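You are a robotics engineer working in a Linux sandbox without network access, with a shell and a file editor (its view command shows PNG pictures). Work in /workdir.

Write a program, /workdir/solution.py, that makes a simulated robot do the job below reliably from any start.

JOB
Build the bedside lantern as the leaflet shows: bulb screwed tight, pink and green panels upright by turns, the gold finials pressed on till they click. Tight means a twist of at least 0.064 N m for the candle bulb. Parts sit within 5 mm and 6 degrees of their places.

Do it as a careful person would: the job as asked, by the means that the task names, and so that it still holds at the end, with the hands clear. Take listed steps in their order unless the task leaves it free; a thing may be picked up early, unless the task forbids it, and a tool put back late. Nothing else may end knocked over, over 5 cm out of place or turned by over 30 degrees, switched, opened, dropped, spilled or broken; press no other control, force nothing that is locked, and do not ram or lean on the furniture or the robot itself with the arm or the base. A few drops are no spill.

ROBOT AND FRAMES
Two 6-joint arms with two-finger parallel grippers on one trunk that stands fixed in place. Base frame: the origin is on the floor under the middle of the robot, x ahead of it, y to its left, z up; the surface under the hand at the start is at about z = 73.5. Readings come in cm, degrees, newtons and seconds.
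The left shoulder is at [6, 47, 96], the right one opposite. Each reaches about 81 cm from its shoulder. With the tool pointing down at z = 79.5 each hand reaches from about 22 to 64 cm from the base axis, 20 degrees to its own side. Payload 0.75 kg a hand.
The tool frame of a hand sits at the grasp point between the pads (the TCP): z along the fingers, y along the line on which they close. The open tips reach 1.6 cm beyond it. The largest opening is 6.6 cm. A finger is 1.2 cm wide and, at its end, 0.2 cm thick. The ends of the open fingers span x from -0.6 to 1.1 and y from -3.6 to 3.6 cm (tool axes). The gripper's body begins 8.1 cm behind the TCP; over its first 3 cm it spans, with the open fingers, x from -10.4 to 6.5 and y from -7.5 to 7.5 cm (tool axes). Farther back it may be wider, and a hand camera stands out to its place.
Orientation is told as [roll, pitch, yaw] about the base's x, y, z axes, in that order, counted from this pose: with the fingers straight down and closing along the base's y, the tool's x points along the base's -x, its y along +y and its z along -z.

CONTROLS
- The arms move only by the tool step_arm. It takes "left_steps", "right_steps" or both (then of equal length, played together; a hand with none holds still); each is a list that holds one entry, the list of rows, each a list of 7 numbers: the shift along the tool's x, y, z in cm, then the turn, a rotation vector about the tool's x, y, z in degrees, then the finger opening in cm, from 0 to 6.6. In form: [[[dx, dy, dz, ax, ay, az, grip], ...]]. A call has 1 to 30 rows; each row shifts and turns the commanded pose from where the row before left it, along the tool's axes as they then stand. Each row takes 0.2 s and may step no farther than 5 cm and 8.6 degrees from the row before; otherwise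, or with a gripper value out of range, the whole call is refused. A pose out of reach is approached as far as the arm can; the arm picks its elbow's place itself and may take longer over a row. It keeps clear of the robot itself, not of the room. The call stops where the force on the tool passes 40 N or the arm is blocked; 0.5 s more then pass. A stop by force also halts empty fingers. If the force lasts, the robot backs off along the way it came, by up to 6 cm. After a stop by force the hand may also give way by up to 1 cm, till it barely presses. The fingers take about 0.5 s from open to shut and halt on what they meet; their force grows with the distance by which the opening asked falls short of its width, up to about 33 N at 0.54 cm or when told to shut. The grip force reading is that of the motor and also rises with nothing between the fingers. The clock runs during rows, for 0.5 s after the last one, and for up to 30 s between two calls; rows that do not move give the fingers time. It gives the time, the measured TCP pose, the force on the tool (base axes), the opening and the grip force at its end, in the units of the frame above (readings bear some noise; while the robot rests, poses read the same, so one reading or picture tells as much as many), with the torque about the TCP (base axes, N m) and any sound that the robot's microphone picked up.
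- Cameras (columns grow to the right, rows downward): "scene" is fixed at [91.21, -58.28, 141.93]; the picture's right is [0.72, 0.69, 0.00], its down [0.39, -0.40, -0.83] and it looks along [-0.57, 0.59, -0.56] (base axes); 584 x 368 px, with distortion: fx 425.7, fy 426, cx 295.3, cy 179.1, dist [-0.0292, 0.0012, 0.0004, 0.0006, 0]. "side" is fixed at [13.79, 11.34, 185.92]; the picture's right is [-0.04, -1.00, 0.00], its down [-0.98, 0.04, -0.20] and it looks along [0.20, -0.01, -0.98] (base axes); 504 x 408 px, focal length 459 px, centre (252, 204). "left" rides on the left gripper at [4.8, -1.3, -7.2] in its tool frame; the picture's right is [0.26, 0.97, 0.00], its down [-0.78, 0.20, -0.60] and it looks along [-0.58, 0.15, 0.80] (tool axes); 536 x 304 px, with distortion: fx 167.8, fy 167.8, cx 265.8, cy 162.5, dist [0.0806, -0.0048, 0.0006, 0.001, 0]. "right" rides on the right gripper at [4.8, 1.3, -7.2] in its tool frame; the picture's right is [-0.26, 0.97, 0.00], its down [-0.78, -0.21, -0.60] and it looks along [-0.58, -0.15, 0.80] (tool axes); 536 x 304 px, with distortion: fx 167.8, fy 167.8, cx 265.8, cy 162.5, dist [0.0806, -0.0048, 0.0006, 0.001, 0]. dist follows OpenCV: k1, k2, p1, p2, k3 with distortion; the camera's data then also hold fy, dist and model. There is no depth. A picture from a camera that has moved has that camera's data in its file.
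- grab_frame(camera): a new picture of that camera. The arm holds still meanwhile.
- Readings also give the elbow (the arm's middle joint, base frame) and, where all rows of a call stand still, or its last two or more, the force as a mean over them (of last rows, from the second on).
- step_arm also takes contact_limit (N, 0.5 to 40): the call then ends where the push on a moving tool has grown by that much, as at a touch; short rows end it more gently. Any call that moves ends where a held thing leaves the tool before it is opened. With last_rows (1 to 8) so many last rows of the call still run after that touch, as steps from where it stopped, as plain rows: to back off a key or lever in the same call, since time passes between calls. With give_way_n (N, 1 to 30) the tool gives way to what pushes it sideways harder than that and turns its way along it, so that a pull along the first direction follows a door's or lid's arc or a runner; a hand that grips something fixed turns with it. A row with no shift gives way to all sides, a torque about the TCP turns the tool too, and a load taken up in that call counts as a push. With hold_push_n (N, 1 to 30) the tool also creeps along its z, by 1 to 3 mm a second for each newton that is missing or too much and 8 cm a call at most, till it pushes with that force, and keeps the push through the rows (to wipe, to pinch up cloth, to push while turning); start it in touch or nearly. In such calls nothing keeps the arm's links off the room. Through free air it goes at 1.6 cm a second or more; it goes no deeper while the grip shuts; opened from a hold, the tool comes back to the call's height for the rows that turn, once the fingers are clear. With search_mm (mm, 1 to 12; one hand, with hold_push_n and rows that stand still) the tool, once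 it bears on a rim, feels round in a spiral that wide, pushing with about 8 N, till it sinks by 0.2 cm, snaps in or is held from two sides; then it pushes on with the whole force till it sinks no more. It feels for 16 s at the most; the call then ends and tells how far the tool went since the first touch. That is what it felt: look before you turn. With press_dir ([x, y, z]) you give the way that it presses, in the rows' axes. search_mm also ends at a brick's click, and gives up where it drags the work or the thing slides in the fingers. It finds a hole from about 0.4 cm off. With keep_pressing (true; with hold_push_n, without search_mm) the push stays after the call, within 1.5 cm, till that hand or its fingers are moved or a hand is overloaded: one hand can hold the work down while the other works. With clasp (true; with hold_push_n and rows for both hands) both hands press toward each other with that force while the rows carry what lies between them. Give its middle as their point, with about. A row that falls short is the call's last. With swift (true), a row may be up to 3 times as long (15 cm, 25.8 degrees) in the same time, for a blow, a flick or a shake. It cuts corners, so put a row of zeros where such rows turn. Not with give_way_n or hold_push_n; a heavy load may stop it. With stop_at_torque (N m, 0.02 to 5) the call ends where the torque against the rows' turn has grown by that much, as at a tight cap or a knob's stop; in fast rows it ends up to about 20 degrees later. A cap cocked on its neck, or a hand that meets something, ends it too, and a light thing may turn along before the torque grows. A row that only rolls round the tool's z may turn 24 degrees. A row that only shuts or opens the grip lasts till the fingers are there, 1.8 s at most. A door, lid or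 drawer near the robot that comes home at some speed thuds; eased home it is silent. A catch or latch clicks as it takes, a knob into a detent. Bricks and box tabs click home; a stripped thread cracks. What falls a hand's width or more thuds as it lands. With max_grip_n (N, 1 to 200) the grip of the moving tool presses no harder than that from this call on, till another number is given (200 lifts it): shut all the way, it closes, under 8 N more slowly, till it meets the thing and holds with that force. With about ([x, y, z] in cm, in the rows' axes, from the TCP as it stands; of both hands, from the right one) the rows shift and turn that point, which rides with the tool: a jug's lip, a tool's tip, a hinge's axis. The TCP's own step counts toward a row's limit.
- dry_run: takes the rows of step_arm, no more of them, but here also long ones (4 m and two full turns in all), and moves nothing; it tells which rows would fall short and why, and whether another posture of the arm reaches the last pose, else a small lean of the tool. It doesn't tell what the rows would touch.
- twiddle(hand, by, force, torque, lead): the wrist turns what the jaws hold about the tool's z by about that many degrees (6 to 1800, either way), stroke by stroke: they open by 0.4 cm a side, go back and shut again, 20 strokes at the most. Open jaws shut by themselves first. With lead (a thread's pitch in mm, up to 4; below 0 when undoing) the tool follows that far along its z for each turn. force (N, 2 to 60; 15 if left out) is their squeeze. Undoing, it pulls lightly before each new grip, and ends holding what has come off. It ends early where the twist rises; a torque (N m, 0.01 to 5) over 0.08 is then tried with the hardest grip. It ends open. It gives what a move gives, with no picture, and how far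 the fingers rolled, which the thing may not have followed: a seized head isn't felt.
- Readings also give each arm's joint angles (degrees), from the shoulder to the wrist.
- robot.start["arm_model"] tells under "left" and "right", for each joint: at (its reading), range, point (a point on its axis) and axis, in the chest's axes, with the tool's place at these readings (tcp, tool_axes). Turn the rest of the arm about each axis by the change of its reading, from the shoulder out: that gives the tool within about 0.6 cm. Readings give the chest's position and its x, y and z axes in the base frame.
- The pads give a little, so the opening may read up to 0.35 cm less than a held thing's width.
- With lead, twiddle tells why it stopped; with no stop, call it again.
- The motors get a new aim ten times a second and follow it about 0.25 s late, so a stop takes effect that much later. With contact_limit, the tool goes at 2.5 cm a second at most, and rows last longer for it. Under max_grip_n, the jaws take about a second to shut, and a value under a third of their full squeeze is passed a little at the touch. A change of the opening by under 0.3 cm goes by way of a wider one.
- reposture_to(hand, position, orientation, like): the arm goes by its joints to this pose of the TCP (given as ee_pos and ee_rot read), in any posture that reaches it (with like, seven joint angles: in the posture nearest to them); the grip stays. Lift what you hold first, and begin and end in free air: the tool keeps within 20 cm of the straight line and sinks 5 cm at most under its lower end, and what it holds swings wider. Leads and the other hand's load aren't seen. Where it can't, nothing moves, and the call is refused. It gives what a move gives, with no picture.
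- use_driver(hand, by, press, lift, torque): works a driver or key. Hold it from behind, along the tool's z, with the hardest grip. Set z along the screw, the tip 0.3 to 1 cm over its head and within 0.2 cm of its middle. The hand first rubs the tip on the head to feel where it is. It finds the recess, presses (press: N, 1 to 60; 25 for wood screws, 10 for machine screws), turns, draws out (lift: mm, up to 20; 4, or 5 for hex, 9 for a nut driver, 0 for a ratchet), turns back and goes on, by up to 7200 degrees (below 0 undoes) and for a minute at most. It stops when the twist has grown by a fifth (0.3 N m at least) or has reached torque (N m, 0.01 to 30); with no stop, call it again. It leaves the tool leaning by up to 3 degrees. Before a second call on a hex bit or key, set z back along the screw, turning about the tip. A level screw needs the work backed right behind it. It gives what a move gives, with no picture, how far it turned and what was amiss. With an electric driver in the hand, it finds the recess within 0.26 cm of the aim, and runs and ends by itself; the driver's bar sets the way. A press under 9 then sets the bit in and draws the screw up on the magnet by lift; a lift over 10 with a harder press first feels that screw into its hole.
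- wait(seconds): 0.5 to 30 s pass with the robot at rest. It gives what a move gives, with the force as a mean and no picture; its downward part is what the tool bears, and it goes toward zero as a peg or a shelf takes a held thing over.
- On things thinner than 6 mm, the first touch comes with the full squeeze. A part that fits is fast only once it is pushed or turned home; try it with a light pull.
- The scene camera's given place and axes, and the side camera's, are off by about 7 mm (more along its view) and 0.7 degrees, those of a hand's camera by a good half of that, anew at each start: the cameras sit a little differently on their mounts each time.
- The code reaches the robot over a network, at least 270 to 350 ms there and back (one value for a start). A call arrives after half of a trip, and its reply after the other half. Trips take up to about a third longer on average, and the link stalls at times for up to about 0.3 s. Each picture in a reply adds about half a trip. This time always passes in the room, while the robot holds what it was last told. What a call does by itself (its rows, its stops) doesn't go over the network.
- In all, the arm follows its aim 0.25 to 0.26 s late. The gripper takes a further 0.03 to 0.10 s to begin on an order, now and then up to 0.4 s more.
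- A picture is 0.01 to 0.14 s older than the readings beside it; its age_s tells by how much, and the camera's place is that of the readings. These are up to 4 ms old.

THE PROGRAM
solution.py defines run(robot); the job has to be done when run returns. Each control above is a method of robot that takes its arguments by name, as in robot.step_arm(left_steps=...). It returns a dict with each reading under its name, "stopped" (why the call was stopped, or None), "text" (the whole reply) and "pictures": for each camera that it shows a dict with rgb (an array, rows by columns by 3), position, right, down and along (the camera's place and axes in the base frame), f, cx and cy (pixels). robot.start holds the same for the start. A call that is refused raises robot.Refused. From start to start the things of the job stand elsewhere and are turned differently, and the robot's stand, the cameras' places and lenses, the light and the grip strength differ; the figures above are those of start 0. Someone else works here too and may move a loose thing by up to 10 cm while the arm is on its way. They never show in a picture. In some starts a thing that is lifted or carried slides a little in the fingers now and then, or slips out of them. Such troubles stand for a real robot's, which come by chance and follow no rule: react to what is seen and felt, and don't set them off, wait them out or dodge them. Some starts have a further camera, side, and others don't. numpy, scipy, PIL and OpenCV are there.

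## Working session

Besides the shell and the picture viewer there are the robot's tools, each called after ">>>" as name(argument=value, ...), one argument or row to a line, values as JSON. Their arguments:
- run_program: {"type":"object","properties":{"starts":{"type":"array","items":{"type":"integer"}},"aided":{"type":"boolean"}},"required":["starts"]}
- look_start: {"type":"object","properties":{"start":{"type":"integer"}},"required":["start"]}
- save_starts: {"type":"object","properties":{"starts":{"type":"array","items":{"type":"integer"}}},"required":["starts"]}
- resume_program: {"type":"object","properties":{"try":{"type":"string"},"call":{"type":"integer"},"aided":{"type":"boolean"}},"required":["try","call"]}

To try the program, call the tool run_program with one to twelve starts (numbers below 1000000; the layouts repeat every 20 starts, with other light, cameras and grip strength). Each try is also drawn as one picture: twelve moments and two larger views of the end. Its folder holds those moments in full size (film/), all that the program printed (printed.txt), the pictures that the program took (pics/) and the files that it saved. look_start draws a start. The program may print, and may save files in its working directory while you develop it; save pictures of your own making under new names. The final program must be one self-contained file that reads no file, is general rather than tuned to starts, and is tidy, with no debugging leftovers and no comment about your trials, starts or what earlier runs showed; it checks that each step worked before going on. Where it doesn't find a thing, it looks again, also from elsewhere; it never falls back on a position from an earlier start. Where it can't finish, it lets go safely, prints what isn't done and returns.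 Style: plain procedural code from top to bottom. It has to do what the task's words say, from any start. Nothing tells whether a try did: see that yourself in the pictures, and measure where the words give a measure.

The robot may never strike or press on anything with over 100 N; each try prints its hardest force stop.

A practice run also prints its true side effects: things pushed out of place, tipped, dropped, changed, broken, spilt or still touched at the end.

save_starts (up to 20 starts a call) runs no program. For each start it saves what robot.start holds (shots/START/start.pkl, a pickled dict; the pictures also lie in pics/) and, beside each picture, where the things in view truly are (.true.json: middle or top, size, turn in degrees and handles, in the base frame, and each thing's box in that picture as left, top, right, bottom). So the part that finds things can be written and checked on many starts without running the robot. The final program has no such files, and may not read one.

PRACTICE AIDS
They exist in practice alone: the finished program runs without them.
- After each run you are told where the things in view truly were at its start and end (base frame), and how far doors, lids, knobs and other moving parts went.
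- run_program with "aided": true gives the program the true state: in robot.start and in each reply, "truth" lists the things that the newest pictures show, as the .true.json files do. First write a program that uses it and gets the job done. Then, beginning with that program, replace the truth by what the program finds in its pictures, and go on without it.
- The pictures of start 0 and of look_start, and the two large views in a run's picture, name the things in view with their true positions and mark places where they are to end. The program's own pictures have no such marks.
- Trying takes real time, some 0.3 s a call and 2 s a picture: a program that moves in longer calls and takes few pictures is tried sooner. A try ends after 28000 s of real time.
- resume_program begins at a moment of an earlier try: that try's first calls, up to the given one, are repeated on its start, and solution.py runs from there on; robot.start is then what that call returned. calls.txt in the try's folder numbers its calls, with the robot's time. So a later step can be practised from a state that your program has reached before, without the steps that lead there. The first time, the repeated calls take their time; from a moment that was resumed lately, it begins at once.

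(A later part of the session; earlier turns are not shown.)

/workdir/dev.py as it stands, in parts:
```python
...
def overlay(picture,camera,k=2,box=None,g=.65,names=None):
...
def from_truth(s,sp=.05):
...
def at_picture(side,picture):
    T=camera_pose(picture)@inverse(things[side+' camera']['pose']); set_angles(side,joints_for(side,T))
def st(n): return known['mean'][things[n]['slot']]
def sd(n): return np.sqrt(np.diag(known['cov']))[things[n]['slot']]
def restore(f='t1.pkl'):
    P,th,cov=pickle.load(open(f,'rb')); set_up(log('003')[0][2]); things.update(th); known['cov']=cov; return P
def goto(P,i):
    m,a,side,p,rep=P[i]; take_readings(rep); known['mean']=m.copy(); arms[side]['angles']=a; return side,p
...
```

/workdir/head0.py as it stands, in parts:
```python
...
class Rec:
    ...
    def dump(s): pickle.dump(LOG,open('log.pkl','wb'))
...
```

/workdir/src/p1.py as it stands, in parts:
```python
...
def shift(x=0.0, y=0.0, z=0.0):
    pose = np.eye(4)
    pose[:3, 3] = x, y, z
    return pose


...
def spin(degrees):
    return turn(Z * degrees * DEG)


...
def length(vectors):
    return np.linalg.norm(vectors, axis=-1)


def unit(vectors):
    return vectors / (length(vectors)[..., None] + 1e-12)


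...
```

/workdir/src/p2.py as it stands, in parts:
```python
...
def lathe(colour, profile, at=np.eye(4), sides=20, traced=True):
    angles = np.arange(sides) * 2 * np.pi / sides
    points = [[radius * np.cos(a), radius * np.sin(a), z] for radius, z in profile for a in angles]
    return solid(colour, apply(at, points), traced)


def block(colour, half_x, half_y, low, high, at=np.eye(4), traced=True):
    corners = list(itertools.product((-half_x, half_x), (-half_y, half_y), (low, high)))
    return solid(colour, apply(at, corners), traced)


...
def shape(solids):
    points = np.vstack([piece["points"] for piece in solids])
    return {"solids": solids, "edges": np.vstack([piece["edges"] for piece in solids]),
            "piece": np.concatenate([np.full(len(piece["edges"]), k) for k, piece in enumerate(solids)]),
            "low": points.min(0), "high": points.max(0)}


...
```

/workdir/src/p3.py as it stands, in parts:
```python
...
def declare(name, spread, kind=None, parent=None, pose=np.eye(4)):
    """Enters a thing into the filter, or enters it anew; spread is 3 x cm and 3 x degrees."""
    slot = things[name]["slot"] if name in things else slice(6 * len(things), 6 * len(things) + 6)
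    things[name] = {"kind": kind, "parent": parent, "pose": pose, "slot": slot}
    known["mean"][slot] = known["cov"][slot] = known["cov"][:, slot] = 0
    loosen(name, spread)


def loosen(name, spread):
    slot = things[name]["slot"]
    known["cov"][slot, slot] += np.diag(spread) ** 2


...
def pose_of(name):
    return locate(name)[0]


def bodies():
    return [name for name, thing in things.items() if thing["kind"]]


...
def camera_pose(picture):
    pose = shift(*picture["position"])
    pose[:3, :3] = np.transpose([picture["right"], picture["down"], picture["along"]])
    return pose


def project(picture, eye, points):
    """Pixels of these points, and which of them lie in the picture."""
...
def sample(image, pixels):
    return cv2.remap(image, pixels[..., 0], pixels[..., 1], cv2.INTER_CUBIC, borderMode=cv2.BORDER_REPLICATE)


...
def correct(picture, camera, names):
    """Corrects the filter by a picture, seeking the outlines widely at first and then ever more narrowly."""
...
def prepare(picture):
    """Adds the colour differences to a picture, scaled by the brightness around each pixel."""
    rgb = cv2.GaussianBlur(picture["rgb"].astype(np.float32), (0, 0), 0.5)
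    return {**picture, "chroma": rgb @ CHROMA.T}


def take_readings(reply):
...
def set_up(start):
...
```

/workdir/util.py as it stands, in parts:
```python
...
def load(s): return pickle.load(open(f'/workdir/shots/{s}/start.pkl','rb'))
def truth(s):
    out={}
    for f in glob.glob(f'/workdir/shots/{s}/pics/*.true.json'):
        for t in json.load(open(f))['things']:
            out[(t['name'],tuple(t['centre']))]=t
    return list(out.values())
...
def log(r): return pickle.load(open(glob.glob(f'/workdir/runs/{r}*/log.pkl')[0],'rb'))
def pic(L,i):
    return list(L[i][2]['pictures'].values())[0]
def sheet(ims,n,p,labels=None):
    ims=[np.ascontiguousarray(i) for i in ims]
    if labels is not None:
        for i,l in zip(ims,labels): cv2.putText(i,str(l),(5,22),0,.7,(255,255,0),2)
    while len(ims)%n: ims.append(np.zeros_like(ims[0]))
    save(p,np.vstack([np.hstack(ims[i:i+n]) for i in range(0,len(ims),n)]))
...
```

View /workdir/v/a.png

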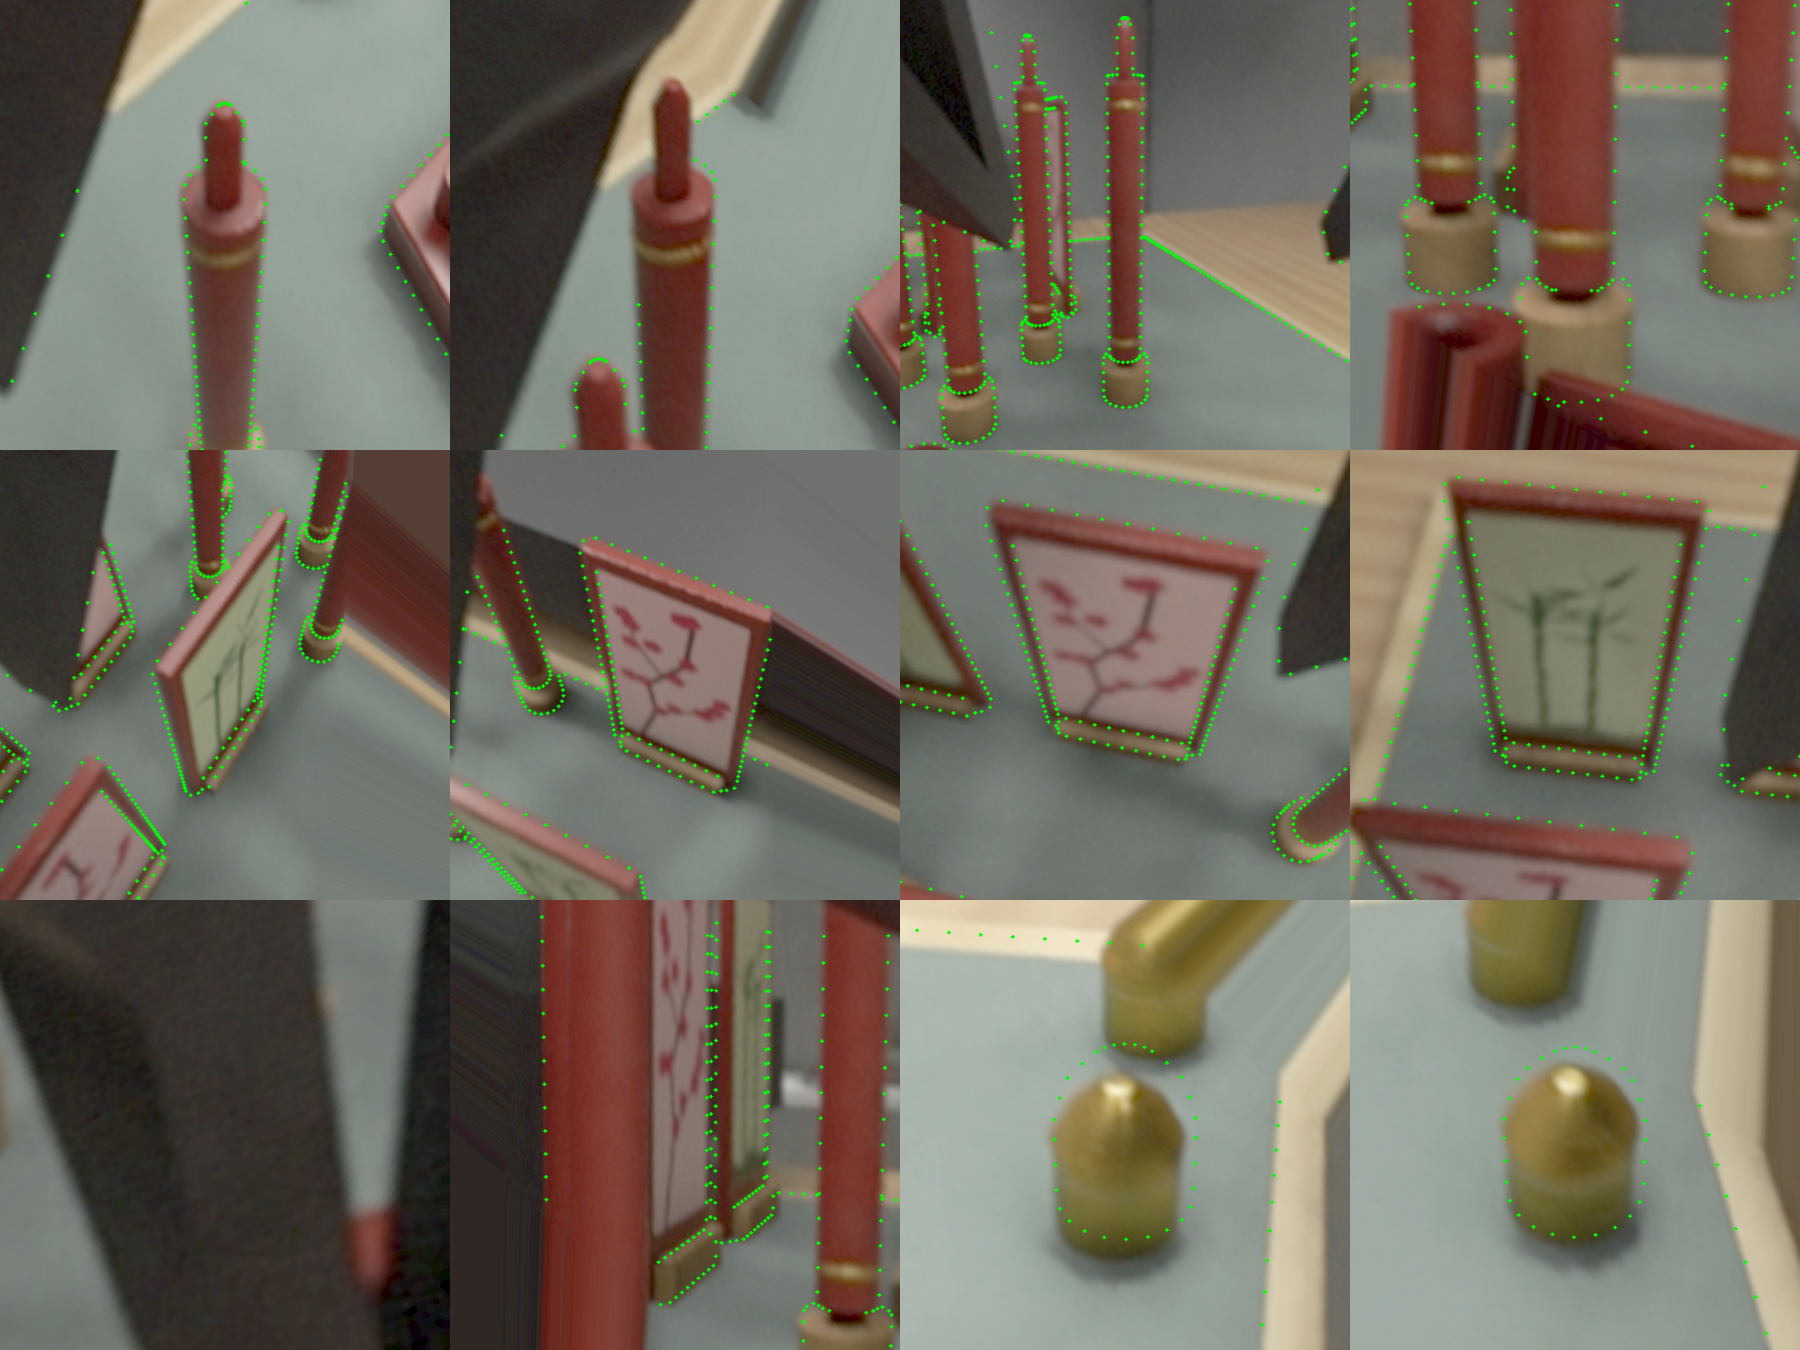

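```bash
cd /workdir && cat > ba.py <<'E'
import dev
from dev import *
from scipy.spatial import cKDTree
G=dev.__dict__
def bary(piece):
    pts=piece['points']; E=piece['edges']; out=[]
    for e in E:
        d=unit(e[3:6]); r=pts-e[:3]; s=r@d; on=length(r-s[:,None]*d)<1e-6
        a=np.flatnonzero(on&(s<0)); b=np.flatnonzero(on&(s>0)); a=a[np.argmin(s[a])]; b=b[np.argmax(s[b])]
        out.append((a,b,-s[a]/(s[b]-s[a])))
    return np.array(out).reshape(-1,3)
BA={}
def setup_shapes(model,par,sig):
    names=list(par); M=model(par); BA.clear(); BA.update(names=names,DV={},tree={},sig=np.array([sig.get(n,.25) for n in names]))
    for k,v in M.items(): SHAPES[k]=shape(v)
    real=G['solid']; G['solid']=lambda c,p,t=True:{'points':p}
    D=[model({**par,n:par[n]+1e-4}) for n in names]; G['solid']=real
    for k,v in M.items():
        dv=[]
        for j,piece in enumerate(v):
            B=bary(piece); a,b,t=B[:,0].astype(int),B[:,1].astype(int),B[:,2][:,None,None]
            V=np.stack([(d[k][j]['points']-piece['points'])/1e-4 for d in D],-1); dv.append(V[a]*(1-t)+V[b]*t)
        BA['DV'][k]=np.vstack(dv); BA['tree'][k]=cKDTree(SHAPES[k]['edges'][:,:3]) if len(SHAPES[k]['edges']) else None
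G['STATE_SIZE']=6*64+120
def start_shapes():
    n=len(BA['names']); sl=slice(384,384+n); BA['sl']=sl; known['cov'][sl,sl]=np.diag(BA['sig']**2)
pe=G['place_edges']
def place2(edges,names,camera):
    eye,world,outward,rows=pe(edges,names,camera)
    if 'sl' not in BA: return eye,world,outward,rows
    if 'dn' not in edges:
        edges['dn']=np.zeros((len(world),len(BA['names'])))
        for k,n in enumerate(names):
            kind=things[n]['kind']; m=edges['owner']==k
            if kind in BA['DV'] and m.any(): edges['dn'][m]=np.einsum('ni,nip->np',edges['normal'][m],BA['DV'][kind][BA['tree'][kind].query(edges['point'][m])[1]])
    rows[:,BA['sl']]=edges['dn']/edges['pixel'][:,None]
    return eye,world+outward*(rows[:,BA['sl']]@known['mean'][BA['sl']])[:,None],outward,rows
G['place_edges']=place2
def finish(par,show=True):
    m=known['mean'][BA['sl']]; s=np.sqrt(np.diag(known['cov']))[BA['sl']]
    for n,a in zip(BA['names'],m): par[n]+=a
    if show: print(', '.join('%s=%.2f%s'%(n,par[n],'(?%.2f)'%b if b>.04 else '') for n,b in zip(BA['names'],s)))
E
cat > mod.py <<'E'
from dev import *
from types import SimpleNamespace
PAR=dict(mx=15.,my=42.6,bR=10.4,bR2=10.1,bh=1.6,bt=2.,hr=1.3,ht=5.4,fr=1.55,ft=3.,sr=.94,stp=4.,ww=.55,wh=3.2,ring=8.,
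 cb=1.1,cb0=0.,cb1=1.,cw=.6,cw0=.2,cw1=.8,sw=.22,s0=.2,s1=.8,hub=1.2,hub1=1.,stem=.6,k0=2.6,kr=1.,k1=3.,k2=4.,kt=.5,
 pr=.68,p0=2.,p1=13.9,pin=.28,pin1=15.6,ptop=16.1,g0=2.8,g1=3.1,g2=12.8,g3=13.1,cr=1.,ch=1.6,
 pw=3.,pt=.22,ph=13.6,iw=2.5,i0=1.2,i1=13.,stx=2.4,sty=.7,sth=1.1,
 f0=.85,f1=1.1,fb=.93,fbz=1.2,f2=.55,f2z=1.9,ftop=2.4,
 ur=.68,u0=2.,u1=.8,u2=1.75,u2z=4.3,u3z=5.6,u4=.9,u4z=8.,utop=8.8)
SIG=dict(mx=.1,my=.1,bR=.1,ring=.05,pw=.1,ph=.1,ptop=.1,ht=.1,k2=.1,ftop=.1,cb0=.001)
def model(par):
    p=SimpleNamespace(**par)
    C=[spin(60*k)@shift(p.ring) for k in range(6)]; S=[spin(60*k+30)@shift(p.ring*np.cos(30*DEG))@spin(90) for k in range(6)]
    pan=lambda c:[block('red',p.pw,p.pt,0,p.ph),block(c,p.iw,p.pt+.01,p.i0,p.i1)]
    return {'mat':[block('cream',p.mx+1,p.my+1,-.3,-.01,traced=False),block('teal',p.mx,p.my,-.01,0),block('wood',19,58,-2,-.3,traced=False)],
    'base':[lathe('red',[(p.bR,0),(p.bR,p.bh),(p.bR2,p.bt)],sides=6),lathe('white',[(p.hr,p.bt),(p.hr,p.ht)]),lathe('white',[(p.fr,p.bt),(p.fr,p.ft)]),
        *[lathe('red',[(p.sr,p.bt),(p.sr,p.stp)],c) for c in C],*[block('red',3.1,p.ww,p.bt,p.wh,s) for s in S]],
    'crown':[*[lathe('red',[(p.cb,p.cb0),(p.cb,p.cb1)],c) for c in C],*[block('red',3.6,p.cw,p.cw0,p.cw1,s) for s in S],*[block('red',7.5,p.sw,p.s0,p.s1,spin(60*k)) for k in range(3)],
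        lathe('red',[(p.hub,0),(p.hub,p.hub1)]),lathe('red',[(p.stem,.5),(p.stem,3)]),lathe('red',[(p.kr,p.k0),(p.kr,p.k1),(p.kt,p.k2)])],
    'post':[lathe('red',[(.42,0),(.42,2)]),lathe('red',[(p.pr,p.p0),(p.pr,p.p1)]),lathe('red',[(p.pin,13.5),(p.pin,p.pin1),(.08,p.ptop)]),lathe('gold',[(p.pr+.03,p.g0),(p.pr+.03,p.g1)]),lathe('gold',[(p.pr+.03,p.g2),(p.pr+.03,p.g3)])],
    'cup':[lathe('wood',[(p.cr,0),(p.cr,p.ch)])],'pink':pan('pink'),'green':pan('green'),'stand':[block('wood',p.stx,p.sty,0,p.sth)],
    'finial':[lathe('gold',[(p.f0,0),(p.f0,p.f1)]),lathe('gold',[(p.fb,p.fbz),(p.f2,p.f2z),(.08,p.ftop)])],
    'bulb':[lathe('steel',[(p.ur,0),(p.ur,p.u0)]),lathe('white',[(p.u1,p.u0),(p.u2,p.u2z),(p.u2,p.u3z),(p.u4,p.u4z),(.1,p.utop)])]}
E
cat > t2.py <<'E'
from ba import *
from mod import *
L=log('003'); d=L[0][2]
order=[i for i,l in enumerate(L) if l[0]=='grab_frame' and i>11]; PP={i:prepare(pic(L,i)) for i in order}
for it in range(4):
    setup_shapes(model,PAR,SIG); set_up(d); from_truth(13); 
    declare('mat',[.3,.3,0,0,0,.3],'mat',None,shift(33.8,3.1,74.4)@spin(-.6))
    declare('bulb',[.5,.5,0,0,0,0],'bulb',None,shift(49.4,-11.4,74.4))
    for n in bodies():
        if things[n]['kind'] in('pink','green'): loosen(n,[0,0,0,.5,0,0])
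        if things[n]['kind']=='post': loosen(n,[0,0,0,.4,.4,0])
    for side,o,m in (('left',[-0.78,1.2,-1.47,0.42,3.,3.47],[-0.24,-0.48,0.34,-0.03,0.19,-0.17]),('right',[-0.08,-1.19,1.84,1.89,-2.56,3.21],[-0.05,-0.43,0.41,-0.76,0.12,0.23])):
        st(side+' offset')[:]=o; st(side+' camera')[:]=m
    start_shapes(); P={}
    for i in order:
        side=L[i][1]['camera']; take_readings(L[i-1][2]); p=PP[i]; at_picture(side,p); e0=pose_of(side)
        r=correct(p,side+' camera',[n for n in bodies() if 'finger' not in n or side in n])
        if it==3: print(i,side[0],'dTCP',pose_of(side)[:3,3]-e0[:3,3],'play',st(side+' play'),' '.join('%s %.2f'%(k[:5],r[k][1]) for k in('mat','base','crown','bulb',side+' finger+',side+' finger-') if k in r))
        P[i]=(known['mean'][:384].copy(),arms[side]['angles'],side,p,L[i-1][2])
    finish(PAR)
for s in SIDES: print(s,'off',st(s+' offset'),'flex',st(s+' flex'),sd(s+' flex'),'mount',st(s+' camera'))
print(st('mat'),st('base'),st('crown'),st('bulb'))
pickle.dump((P,things,known['cov'][:384,:384]),open('t1.pkl','wb')); pickle.dump(PAR,open('par.pkl','wb'))
E
time python t2.py
```

```text
mx=15.09, my=42.59, bR=10.32, bR2=10.17, bh=1.84, bt=2.03, hr=1.35, ht=5.35, fr=1.62, ft=3.22(?0.07), sr=0.93, stp=3.93, ww=0.72(?0.06), wh=3.45(?0.04), ring=8.00, cb=1.08, cb0=0.00, cb1=1.06, cw=0.63, cw0=0.83, cw1=0.87, sw=0.33, s0=0.62, s1=0.74, hub=1.21, hub1=1.09(?0.14), stem=0.70(?0.15), k0=2.91(?0.15), kr=1.15, k1=3.20(?0.09), k2=3.97(?0.09), kt=0.56(?0.07), pr=0.70, p0=1.97, p1=13.76, pin=0.31, pin1=15.66(?0.04), ptop=16.07, g0=2.70, g1=3.10(?0.25), g2=12.65, g3=13.03, cr=1.05, ch=1.61, pw=2.92, pt=0.22, ph=13.49, iw=2.94(?0.08), i0=0.96(?0.05), i1=13.00(?0.21), stx=2.47, sty=0.85, sth=1.25(?0.05), f0=0.82, f1=1.20(?0.14), fb=0.89, fbz=1.27(?0.05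), f2=0.57(?0.08), f2z=1.78(?0.11), ftop=2.33(?0.05), ur=0.63, u0=2.02(?0.13), u1=0.88(?0.07), u2=1.79, u2z=4.22(?0.08), u3z=5.71(?0.08), u4=0.85(?0.05), u4z=8.11(?0.08), utop=8.83(?0.05)
mx=15.09, my=42.58, bR=10.32, bR2=10.17, bh=1.86, bt=2.00, hr=1.35, ht=5.36, fr=1.62, ft=3.26(?0.06), sr=0.92, stp=3.96, ww=0.78, wh=3.43, ring=7.99, cb=1.08, cb0=0.00, cb1=1.08, cw=0.64, cw0=0.92, cw1=0.87, sw=0.33, s0=0.66, s1=0.77, hub=1.20, hub1=1.13(?0.14), stem=0.75(?0.13), k0=3.11(?0.12), kr=1.18, k1=3.18(?0.06), k2=3.96(?0.09), kt=0.52(?0.09), pr=0.70, p0=1.96, p1=13.76, pin=0.32, pin1=15.64, ptop=16.05, g0=2.69, g1=3.10(?0.25), g2=12.64, g3=13.03, cr=1.06, ch=1.61, pw=2.93, pt=0.21, ph=13.48, iw=2.89, i0=0.73(?0.07), i1=13.01(?0.22), stx=2.46, sty=0.85, sth=1.32, f0=0.82, f1=1.27(?0.10), fb=0.88, fbz=1.28(?0.05), f2=0.66(?0.09), f2z=1.68(?0.13), ftop=2.30(?0.04), ur=0.61, u0=2.11(?0.10), u1=0.93(?0.06), u2=1.77, u2z=4.18(?0.08), u3z=5.76(?0.07), u4=0.83(?0.05), u4z=8.15(?0.07), utop=8.87(?0.05)
mx=15.09, my=42.59, bR=10.32, bR2=10.17(?0.08), bh=1.86, bt=2.01, hr=1.34, ht=5.37, fr=1.62, ft=3.28(?0.06), sr=0.92, stp=3.96, ww=0.81, wh=3.41, ring=7.99, cb=1.08, cb0=0.00, cb1=1.08, cw=0.64, cw0=0.89, cw1=0.92, sw=0.33, s0=0.68, s1=0.78, hub=1.20, hub1=1.13(?0.15), stem=0.81(?0.10), k0=3.26(?0.11), kr=1.19, k1=3.16(?0.06), k2=3.95(?0.09), kt=0.50(?0.10), pr=0.70, p0=1.96, p1=13.76, pin=0.32, pin1=15.64, ptop=16.05, g0=2.69, g1=3.10(?0.25), g2=12.64, g3=13.02, cr=1.06, ch=1.60, pw=2.92, pt=0.21, ph=13.47, iw=2.91, i0=0.77(?0.23), i1=12.99(?0.24), stx=2.45, sty=0.86, sth=1.32, f0=0.81, f1=1.36(?0.08), fb=0.88, fbz=1.27(?0.05), f2=0.66(?0.08), f2z=1.72(?0.11), ftop=2.28, ur=0.61, u0=2.18(?0.09), u1=0.96(?0.06), u2=1.77, u2z=4.19(?0.08), u3z=5.80(?0.07), u4=0.81(?0.05), u4z=8.19(?0.08),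 utop=8.86(?0.05)
13 l dTCP [ 0.05 -0.08  0.31] play [ 0.   -0.01 -0.01 -0.   -0.   -0.  ] mat 0.97 base 1.00 crown 0.89 bulb 0.69 left  1.00 left  0.88
15 l dTCP [ 0.1  -0.01  0.03] play [-0.05  0.02 -0.03 -0.01 -0.07 -0.07] mat 0.98 base 0.99 crown 0.89 left  1.00 left  0.88
17 l dTCP [ 0.09 -0.04 -0.08] play [-0.05  0.06 -0.03  0.   -0.1  -0.07] mat 0.95 base 1.00 bulb 0.55 left  0.67 left  0.75
19 l dTCP [ 0.02  0.   -0.16] play [-0.04  0.05  0.01  0.05 -0.03 -0.08] mat 0.91 base 1.00 crown 0.94 left  0.95 left  0.73
21 l dTCP [ 0.06 -0.01  0.04] play [-0.03 -0.01 -0.04 -0.04 -0.06 -0.04] mat 0.99 base 1.00 left  1.00 left  0.75
23 l dTCP [-0.02  0.01  0.03] play [ 0.02 -0.01 -0.04 -0.02  0.08  0.03] mat 0.98 base 1.00 crown 0.91 left  1.00 left  0.87
25 l dTCP [-0.13  0.12  0.11] play [ 0.04 -0.13  0.16  0.03  0.08  0.1 ] mat 0.97 base 0.98 crown 0.65 left  0.67 left  0.33
27 l dTCP [-0.14 -0.05  0.09] play [ 0.11 -0.08  0.05  0.06  0.07  0.13] mat 0.87 base 1.00 crown 0.70 left  0.60 left  0.47
29 l dTCP [-0.06  0.11  0.06] play [ 0.06 -0.13  0.16 -0.05  0.12  0.16] mat 0.94 base 0.93 crown 0.51 left  0.67 left  0.47
31 l dTCP [-0.11 -0.13  0.12] play [ 0.11 -0.05 -0.07  0.1  -0.01  0.06] mat 0.80 base 0.98 crown 0.40 left  0.72 left  0.47
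33 l dTCP [-0.04 -0.    0.07] play [ 0.06 -0.02 -0.11  0.05  0.13  0.18] mat 0.94 base 1.00 crown 0.72 left  0.53 left  0.53
35 l dTCP [-0.1  -0.03  0.07] play [ 0.07 -0.08  0.04  0.11  0.04  0.06] mat 0.92 base 1.00 crown 0.00 left  0.58 left  0.60
37 l dTCP [-0.11 -0.14  0.04] play [ 0.14  0.   -0.06  0.07 -0.04  0.12] mat 0.81 base 1.00 left  0.77 left  0.60
39 l dTCP [-0.09 -0.11 -0.03] play [ 0.15  0.03 -0.    0.05 -0.1   0.1 ] mat 0.99 base 1.00 bulb 0.81 left  0.67 left  0.41
41 l dTCP [-0.06 -0.05 -0.08] play [ 0.04  0.01  0.1   0.11 -0.17  0.08] mat 1.00 base 0.96 bulb 0.71 left  0.53 left  0.67
43 l dTCP [-0.05 -0.1   0.  ] play [ 0.14  0.    0.05  0.09 -0.17  0.07] mat 0.98 base 0.61 bulb 0.45 left  0.67 left  0.60
45 l dTCP [ 0.02  0.03 -0.04] play [-0.08 -0.02  0.11  0.11 -0.18  0.  ] mat 1.00 base 0.77 left  0.49 left  0.60
47 l dTCP [-0.03 -0.15 -0.  ] play [ 0.13  0.02 -0.01  0.15 -0.17  0.11] mat 0.96 base 0.47 left  0.73 left  0.60
49 l dTCP [-0.01 -0.08 -0.06] play [ 0.11  0.05  0.03  0.16 -0.23  0.06] mat 1.00 base 0.29 left  0.67 left  0.60
51 l dTCP [ 0.03 -0.11 -0.03] play [ 0.1   0.04  0.03  0.24 -0.27  0.05] mat 0.99 left  0.84 left  0.56
53 l dTCP [ 0.18  0.04 -0.04] play [-0.17  0.14 -0.11 -0.1  -0.18  0.01] mat 0.99 base 0.81 crown 0.83 bulb 0.45 left  0.65 left  0.35
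55 l dTCP [0.12 0.05 0.01] play [-0.17  0.11 -0.15 -0.09 -0.01 -0.02] mat 0.99 base 0.63 crown 0.85 bulb 0.52 left  0.67 left  0.42
57 l dTCP [ 0.   -0.13 -0.05] play [ 0.09  0.04  0.03  0.17 -0.2   0.02] mat 0.98 base 0.58 left  0.47 left  0.60
59 r dTCP [-0.25  0.17  0.29] play [ 0.02 -0.01 -0.01  0.    0.01  0.  ] mat 1.00 base 0.86 crown 0.95 bulb 0.75 right 0.73 right 0.73
61 r dTCP [ 0.05  0.02 -0.03] play [-0.    0.04 -0.01  0.   -0.05 -0.04] mat 0.99 base 0.78 crown 0.94 bulb 0.76 right 0.70 right 0.67
63 r dTCP [-0.01  0.02 -0.1 ] play [ 0.03  0.12  0.   -0.03 -0.1  -0.02] mat 1.00 base 0.44 crown 0.92 bulb 0.72 right 0.67 right 0.67
65 r dTCP [ 0.16 -0.22 -0.09] play [-0.18  0.04  0.05 -0.2   0.04 -0.04] mat 0.97 base 0.73 crown 0.94 bulb 0.35 right 0.60 right 0.71
67 r dTCP [ 0.25 -0.11 -0.06] play [-0.2   0.07 -0.05 -0.26 -0.03 -0.06] mat 1.00 base 0.77 crown 0.96 bulb 0.40 right 0.53 right 0.67
69 r dTCP [-0.04  0.22 -0.11] play [ 0.19  0.25 -0.14  0.06 -0.19  0.03] mat 0.94 base 0.27 crown 0.86 bulb 0.49 right 0.60 right 0.67
71 r dTCP [-0.06 -0.1  -0.08] play [-0.06  0.03  0.13 -0.01 -0.04 -0.02] mat 1.00 crown 0.80 right 0.67 right 0.60
73 r dTCP [ 0.   -0.05 -0.05] play [-0.08  0.09  0.06 -0.06 -0.02 -0.05] mat 1.00 crown 0.55 right 0.67 right 0.67
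75 r dTCP [-0.06 -0.08 -0.03] play [-0.06 -0.02  0.12  0.01  0.04 -0.03] mat 0.97 crown 1.00 right 0.67 right 0.65
77 r dTCP [ 0.06 -0.26 -0.06] play [-0.17 -0.02  0.13 -0.1   0.19 -0.04] mat 0.95 base 0.61 bulb 0.65 right 0.63 right 0.69
79 r dTCP [ 0.03 -0.19  0.01] play [-0.2  -0.07  0.19 -0.01  0.28 -0.13] mat 0.92 base 0.96 bulb 0.75 right 0.47 right 0.67
81 r dTCP [ 0.24 -0.11 -0.09] play [-0.17  0.05  0.02 -0.27 -0.05 -0.11] mat 0.94 base 1.00 right 0.53 right 0.65
83 r dTCP [ 0.18 -0.09 -0.13] play [-0.09  0.08  0.03 -0.2  -0.19 -0.16] mat 0.99 base 0.97 right 0.43 right 0.67
85 r dTCP [0.24 0.02 0.02] play [-0.11  0.13 -0.16 -0.06  0.02 -0.29] mat 0.98 base 0.92 right 0.53 right 0.67
87 r dTCP [ 0.07 -0.16  0.06] play [-0.1  -0.12  0.06 -0.11  0.18  0.02] mat 0.93 base 1.00 bulb 0.72 right 0.69 right 0.60
mx=15.09, my=42.59, bR=10.32, bR2=10.16(?0.08), bh=1.86, bt=2.02, hr=1.34, ht=5.38, fr=1.61, ft=3.29(?0.06), sr=0.92, stp=3.96, ww=0.81, wh=3.41, ring=7.99, cb=1.08, cb0=0.00, cb1=1.09, cw=0.64, cw0=0.93, cw1=0.89, sw=0.33, s0=0.69, s1=0.77, hub=1.20, hub1=1.15(?0.15), stem=0.85(?0.08), k0=3.18(?0.05), kr=1.19, k1=3.27(?0.10), k2=3.95(?0.09), kt=0.51(?0.11), pr=0.70, p0=1.96, p1=13.76, pin=0.32, pin1=15.63, ptop=16.05, g0=2.70, g1=3.10(?0.25), g2=12.65, g3=13.03, cr=1.06, ch=1.61, pw=2.93, pt=0.21, ph=13.48, iw=2.90, i0=0.45(?0.14), i1=12.98(?0.23), stx=2.47, sty=0.86, sth=1.32, f0=0.80, f1=1.45(?0.05), fb=0.88, fbz=1.28(?0.05), f2=0.66(?0.07), f2z=1.72(?0.09), ftop=2.28, ur=0.62, u0=2.23(?0.09), u1=0.99(?0.06), u2=1.77, u2z=4.19(?0.08), u3z=5.78(?0.08), u4=0.81(?0.05), u4z=8.19(?0.07), utop=8.85(?0.05)
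left off [-0.73  1.04 -1.29  0.4   2.77  3.41] flex [ 0.   -0.47 -0.13 -0.48 -0.56  0.  ] [0.   0.19 0.48 1.94 1.96 0.  ] mount [-0.24 -0.49  0.34 -0.13  0.23 -0.21]
right off [-0.17 -0.91  1.09  2.07 -1.8   3.12] flex [ 0.    0.16  0.11  0.41 -0.01  0.  ] [0.   0.26 0.44 1.98 1.6  0.  ] mount [-0.02 -0.39  0.25 -0.64 -0.03  0.21]
[-0.01 -0.07  0.    0.    0.   -0.12] [-0.08  0.02  0.    0.    0.    0.29] [-0.04  0.04  0.    0.    0.    0.25] [-0.59 -0.4   0.    0.    0.    0.  ]
real	0m19.866s
user	0m37.970s
sys	0m0.176s
```

```bash
cd /workdir && cat > t.py <<'E'
from dev import *
from mod import *
for k,v in model(pickle.load(open('par.pkl','rb'))).items(): SHAPES[k]=shape(v)
P=restore(); ims=[]
for i in (13,33,63,79):
    side,p=goto(P,i); ims.append(overlay(p,side+' camera',2,None,.5))
sheet(ims,2,'v/a.png')
E
python t.py
```

```text
(no output)
```

View /workdir/v/a.png

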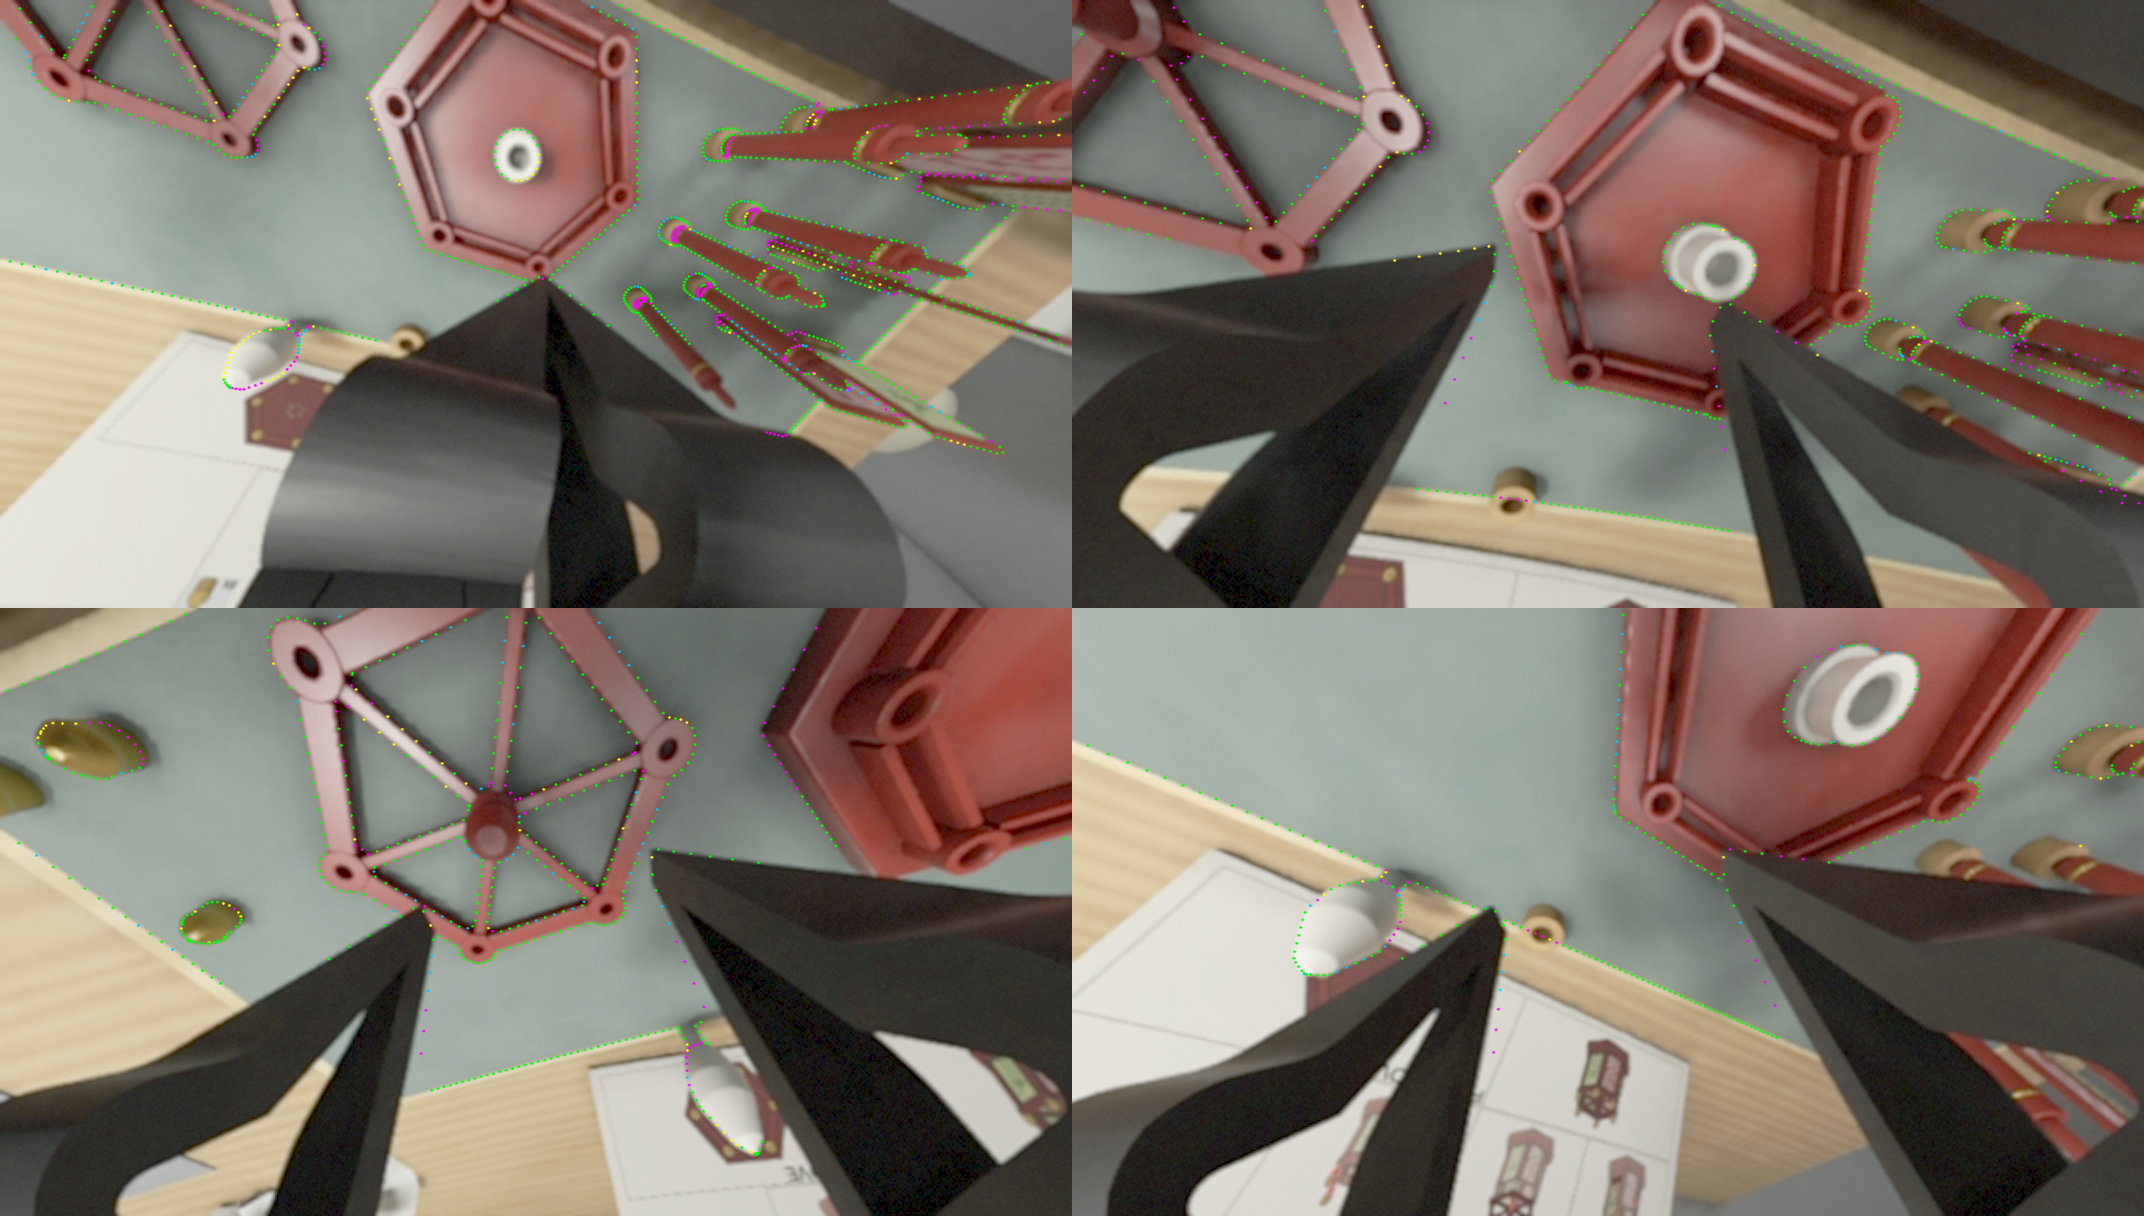

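```bash
cd /workdir && cat > t.py <<'E'
from dev import *
for s in range(20):
    d=load(s); out=[]
    T=truth(s); posts=np.array([t['centre'] for t in T if 'post' in t['name']]); c=posts.mean(0)[:2]+[5.3,-17.5]
    for k,p in d['pictures'].items():
        g=np.array([[c[0]+x,c[1]+y,74.4] for x in np.arange(-12,12,1.) for y in np.arange(-40,40,1.)])
        u,ins=project(p,camera_pose(p),g); v=sample(p['rgb'],u[None])[0][ins].astype(float)
        v=v[(v[:,1]>v[:,0]*1.03)&(v[:,1]>40)]
        if len(v)>30: m=np.median(v,0); out.append('%s %.2f %.2f %3d'%(k[:2],m[0]/m[1],m[2]/m[1],m[1]))
    print(s,' | '.join(out))
E
python t.py
```

```text
0 sc 0.87 0.88 119 | ri 0.84 0.92 117 | le 0.85 0.90  88 | si 0.86 0.88  76
1 sc 0.83 0.92  90 | ri 0.79 0.98 112 | le 0.86 0.93 108 | si 0.88 0.93  79
2 sc 0.85 0.95  93 | ri 0.81 0.96 131 | le 0.82 0.96  84 | si 0.84 0.97  88
3 sc 0.84 0.94 100 | ri 0.86 0.92 118 | le 0.89 0.89  70 | si 0.86 1.00  80
4 sc 0.84 0.93 105 | ri 0.85 0.93 111 | le 0.85 0.88  78 | si 0.84 0.94  80
5 sc 0.86 0.92 113 | ri 0.83 0.91 117 | le 0.90 0.90  77 | si 0.88 0.93  85
6 sc 0.83 0.92 107 | ri 0.81 0.96  98 | le 0.84 0.95  77 | si 0.87 0.90  83
7 sc 0.81 0.94 105 | ri 0.83 0.94 121 | le 0.83 0.92 100 | si 0.87 0.92  83
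8 sc 0.85 0.93  82 | ri 0.77 0.99 119 | le 0.85 0.90  72 | si 0.88 0.95  73
9 sc 0.90 0.92 138 | ri 0.87 0.93 126 | le 0.85 0.94  81 | si 0.88 0.97  88
10 sc 0.84 0.89  92 | ri 0.84 0.94 128 | le 0.87 0.91  76 | si 0.85 0.92  87
11 sc 0.85 0.88  95 | ri 0.85 0.89 115 | le 0.86 0.92  84 | si 0.90 0.91  69
12 sc 0.91 1.02  82 | ri 0.82 0.96 142 | le 0.83 0.94  84 | si 0.88 1.00  81
13 sc 0.86 0.88 111 | ri 0.85 0.89  98 | le 0.88 0.90  68 | si 0.88 0.91  68
14 sc 0.86 0.88  99 | ri 0.84 0.92  90 | le 0.83 0.90  99 | si 0.86 0.94  85
15 sc 0.83 0.94 103 | ri 0.83 0.96 121 | le 0.84 0.94  93 | si 0.83 0.95  82
16 sc 0.85 0.90 115 | ri 0.85 0.93 115 | le 0.88 0.92  74 | si 0.86 0.98  92
17 sc 0.81 0.90 108 | ri 0.85 0.91 128 | le 0.83 0.90  81 | si 0.87 0.90  84
18 sc 0.88 0.90  90 | ri 0.88 0.91 124 | le 0.86 0.92  74 | si 0.88 0.94  81
19 sc 0.92 0.97  74 | ri 0.83 0.92 103 | le 0.87 0.96  70 | si 0.88 0.91  68
```

```bash
cd /workdir && df -h . | tail -1; du -sh runs/*; ls runs/003*/pics | head -12; ls runs/003*/; head -12 runs/003*/calls.txt | cut -c1-250; cat runs/003*/pics/002*.json | head -40; python - <<'E'
from util import *
L=log('003'); print(pic(L,13)['position'],pic(L,13)['right'],pic(L,13)['age_s']); print(L[12][2]['text'])
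E
```

```text
/dev/vda        252G  1.7G   80G   3% /
26M	runs/002_start3
37M	runs/003_start13
19M	runs/004_start2
19M	runs/004_start4
000_left.json
000_left.png
000_right.json
000_right.png
000_scene.json
000_scene.png
000_side.json
000_side.png
003_left.json
003_left.png
006_left.json
006_left.png
calls.txt
film
film.png
log.pkl
pics
printed.txt
solution.py
1 2.7 s step_arm
2 4.6 s step_arm
3 5.0 s grab_frame
4 6.8 s step_arm
5 7.1 s grab_frame
6 8.7 s step_arm
7 9.0 s grab_frame
8 10.8 s step_arm
9 11.1 s grab_frame
10 13.6 s step_arm
11 13.9 s grab_frame
12 15.5 s step_arm
[ 27.9    1.86 104.75] [-0.2492  0.9678  0.037 ] 0.03
time: 15.5
left_ee_pos: [31.75, 3.14, 96.9]
left_ee_rot: [0.3, 7.5, -0.2]
left_contact_force: [-6.1, 7.9, -1.4]
left_moment: [-0.11, -0.14, 0.0]
left_opening: 0.0
left_grasp_force: 23.2
left_joint angles: [57.2, 35.7, 0.0, 54.7, 6.2, 94.0, 57.1]
left_elbow: [18.27, 28.11, 116.92]
right_ee_pos: [30.02, -29.96, 99.82]
right_ee_rot: [0.6, -0.1, 0.0]
right_contact_force: [4.0, 1.9, -0.8]
right_moment: [0.05, -0.1, 0.03]
right_opening: 6.59
right_grasp_force: 0.1
right_joint angles: [35.1, -11.1, 0.0, 114.1, 0.5, 76.5, 34.9]
right_elbow: [6.41, -47.06, 126.33]
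left joints allow a turn about the tool's z of: [230.0, -110.0]
chest position: [-0.01, 0.01, 95.99]
chest axes: [[1.0, 0.0, 0.0], [0.0, 1.0, 0.0], [0.0, 0.0, 1.0]]cat: 'runs/003*/pics/002*.json': No such file or directory
```

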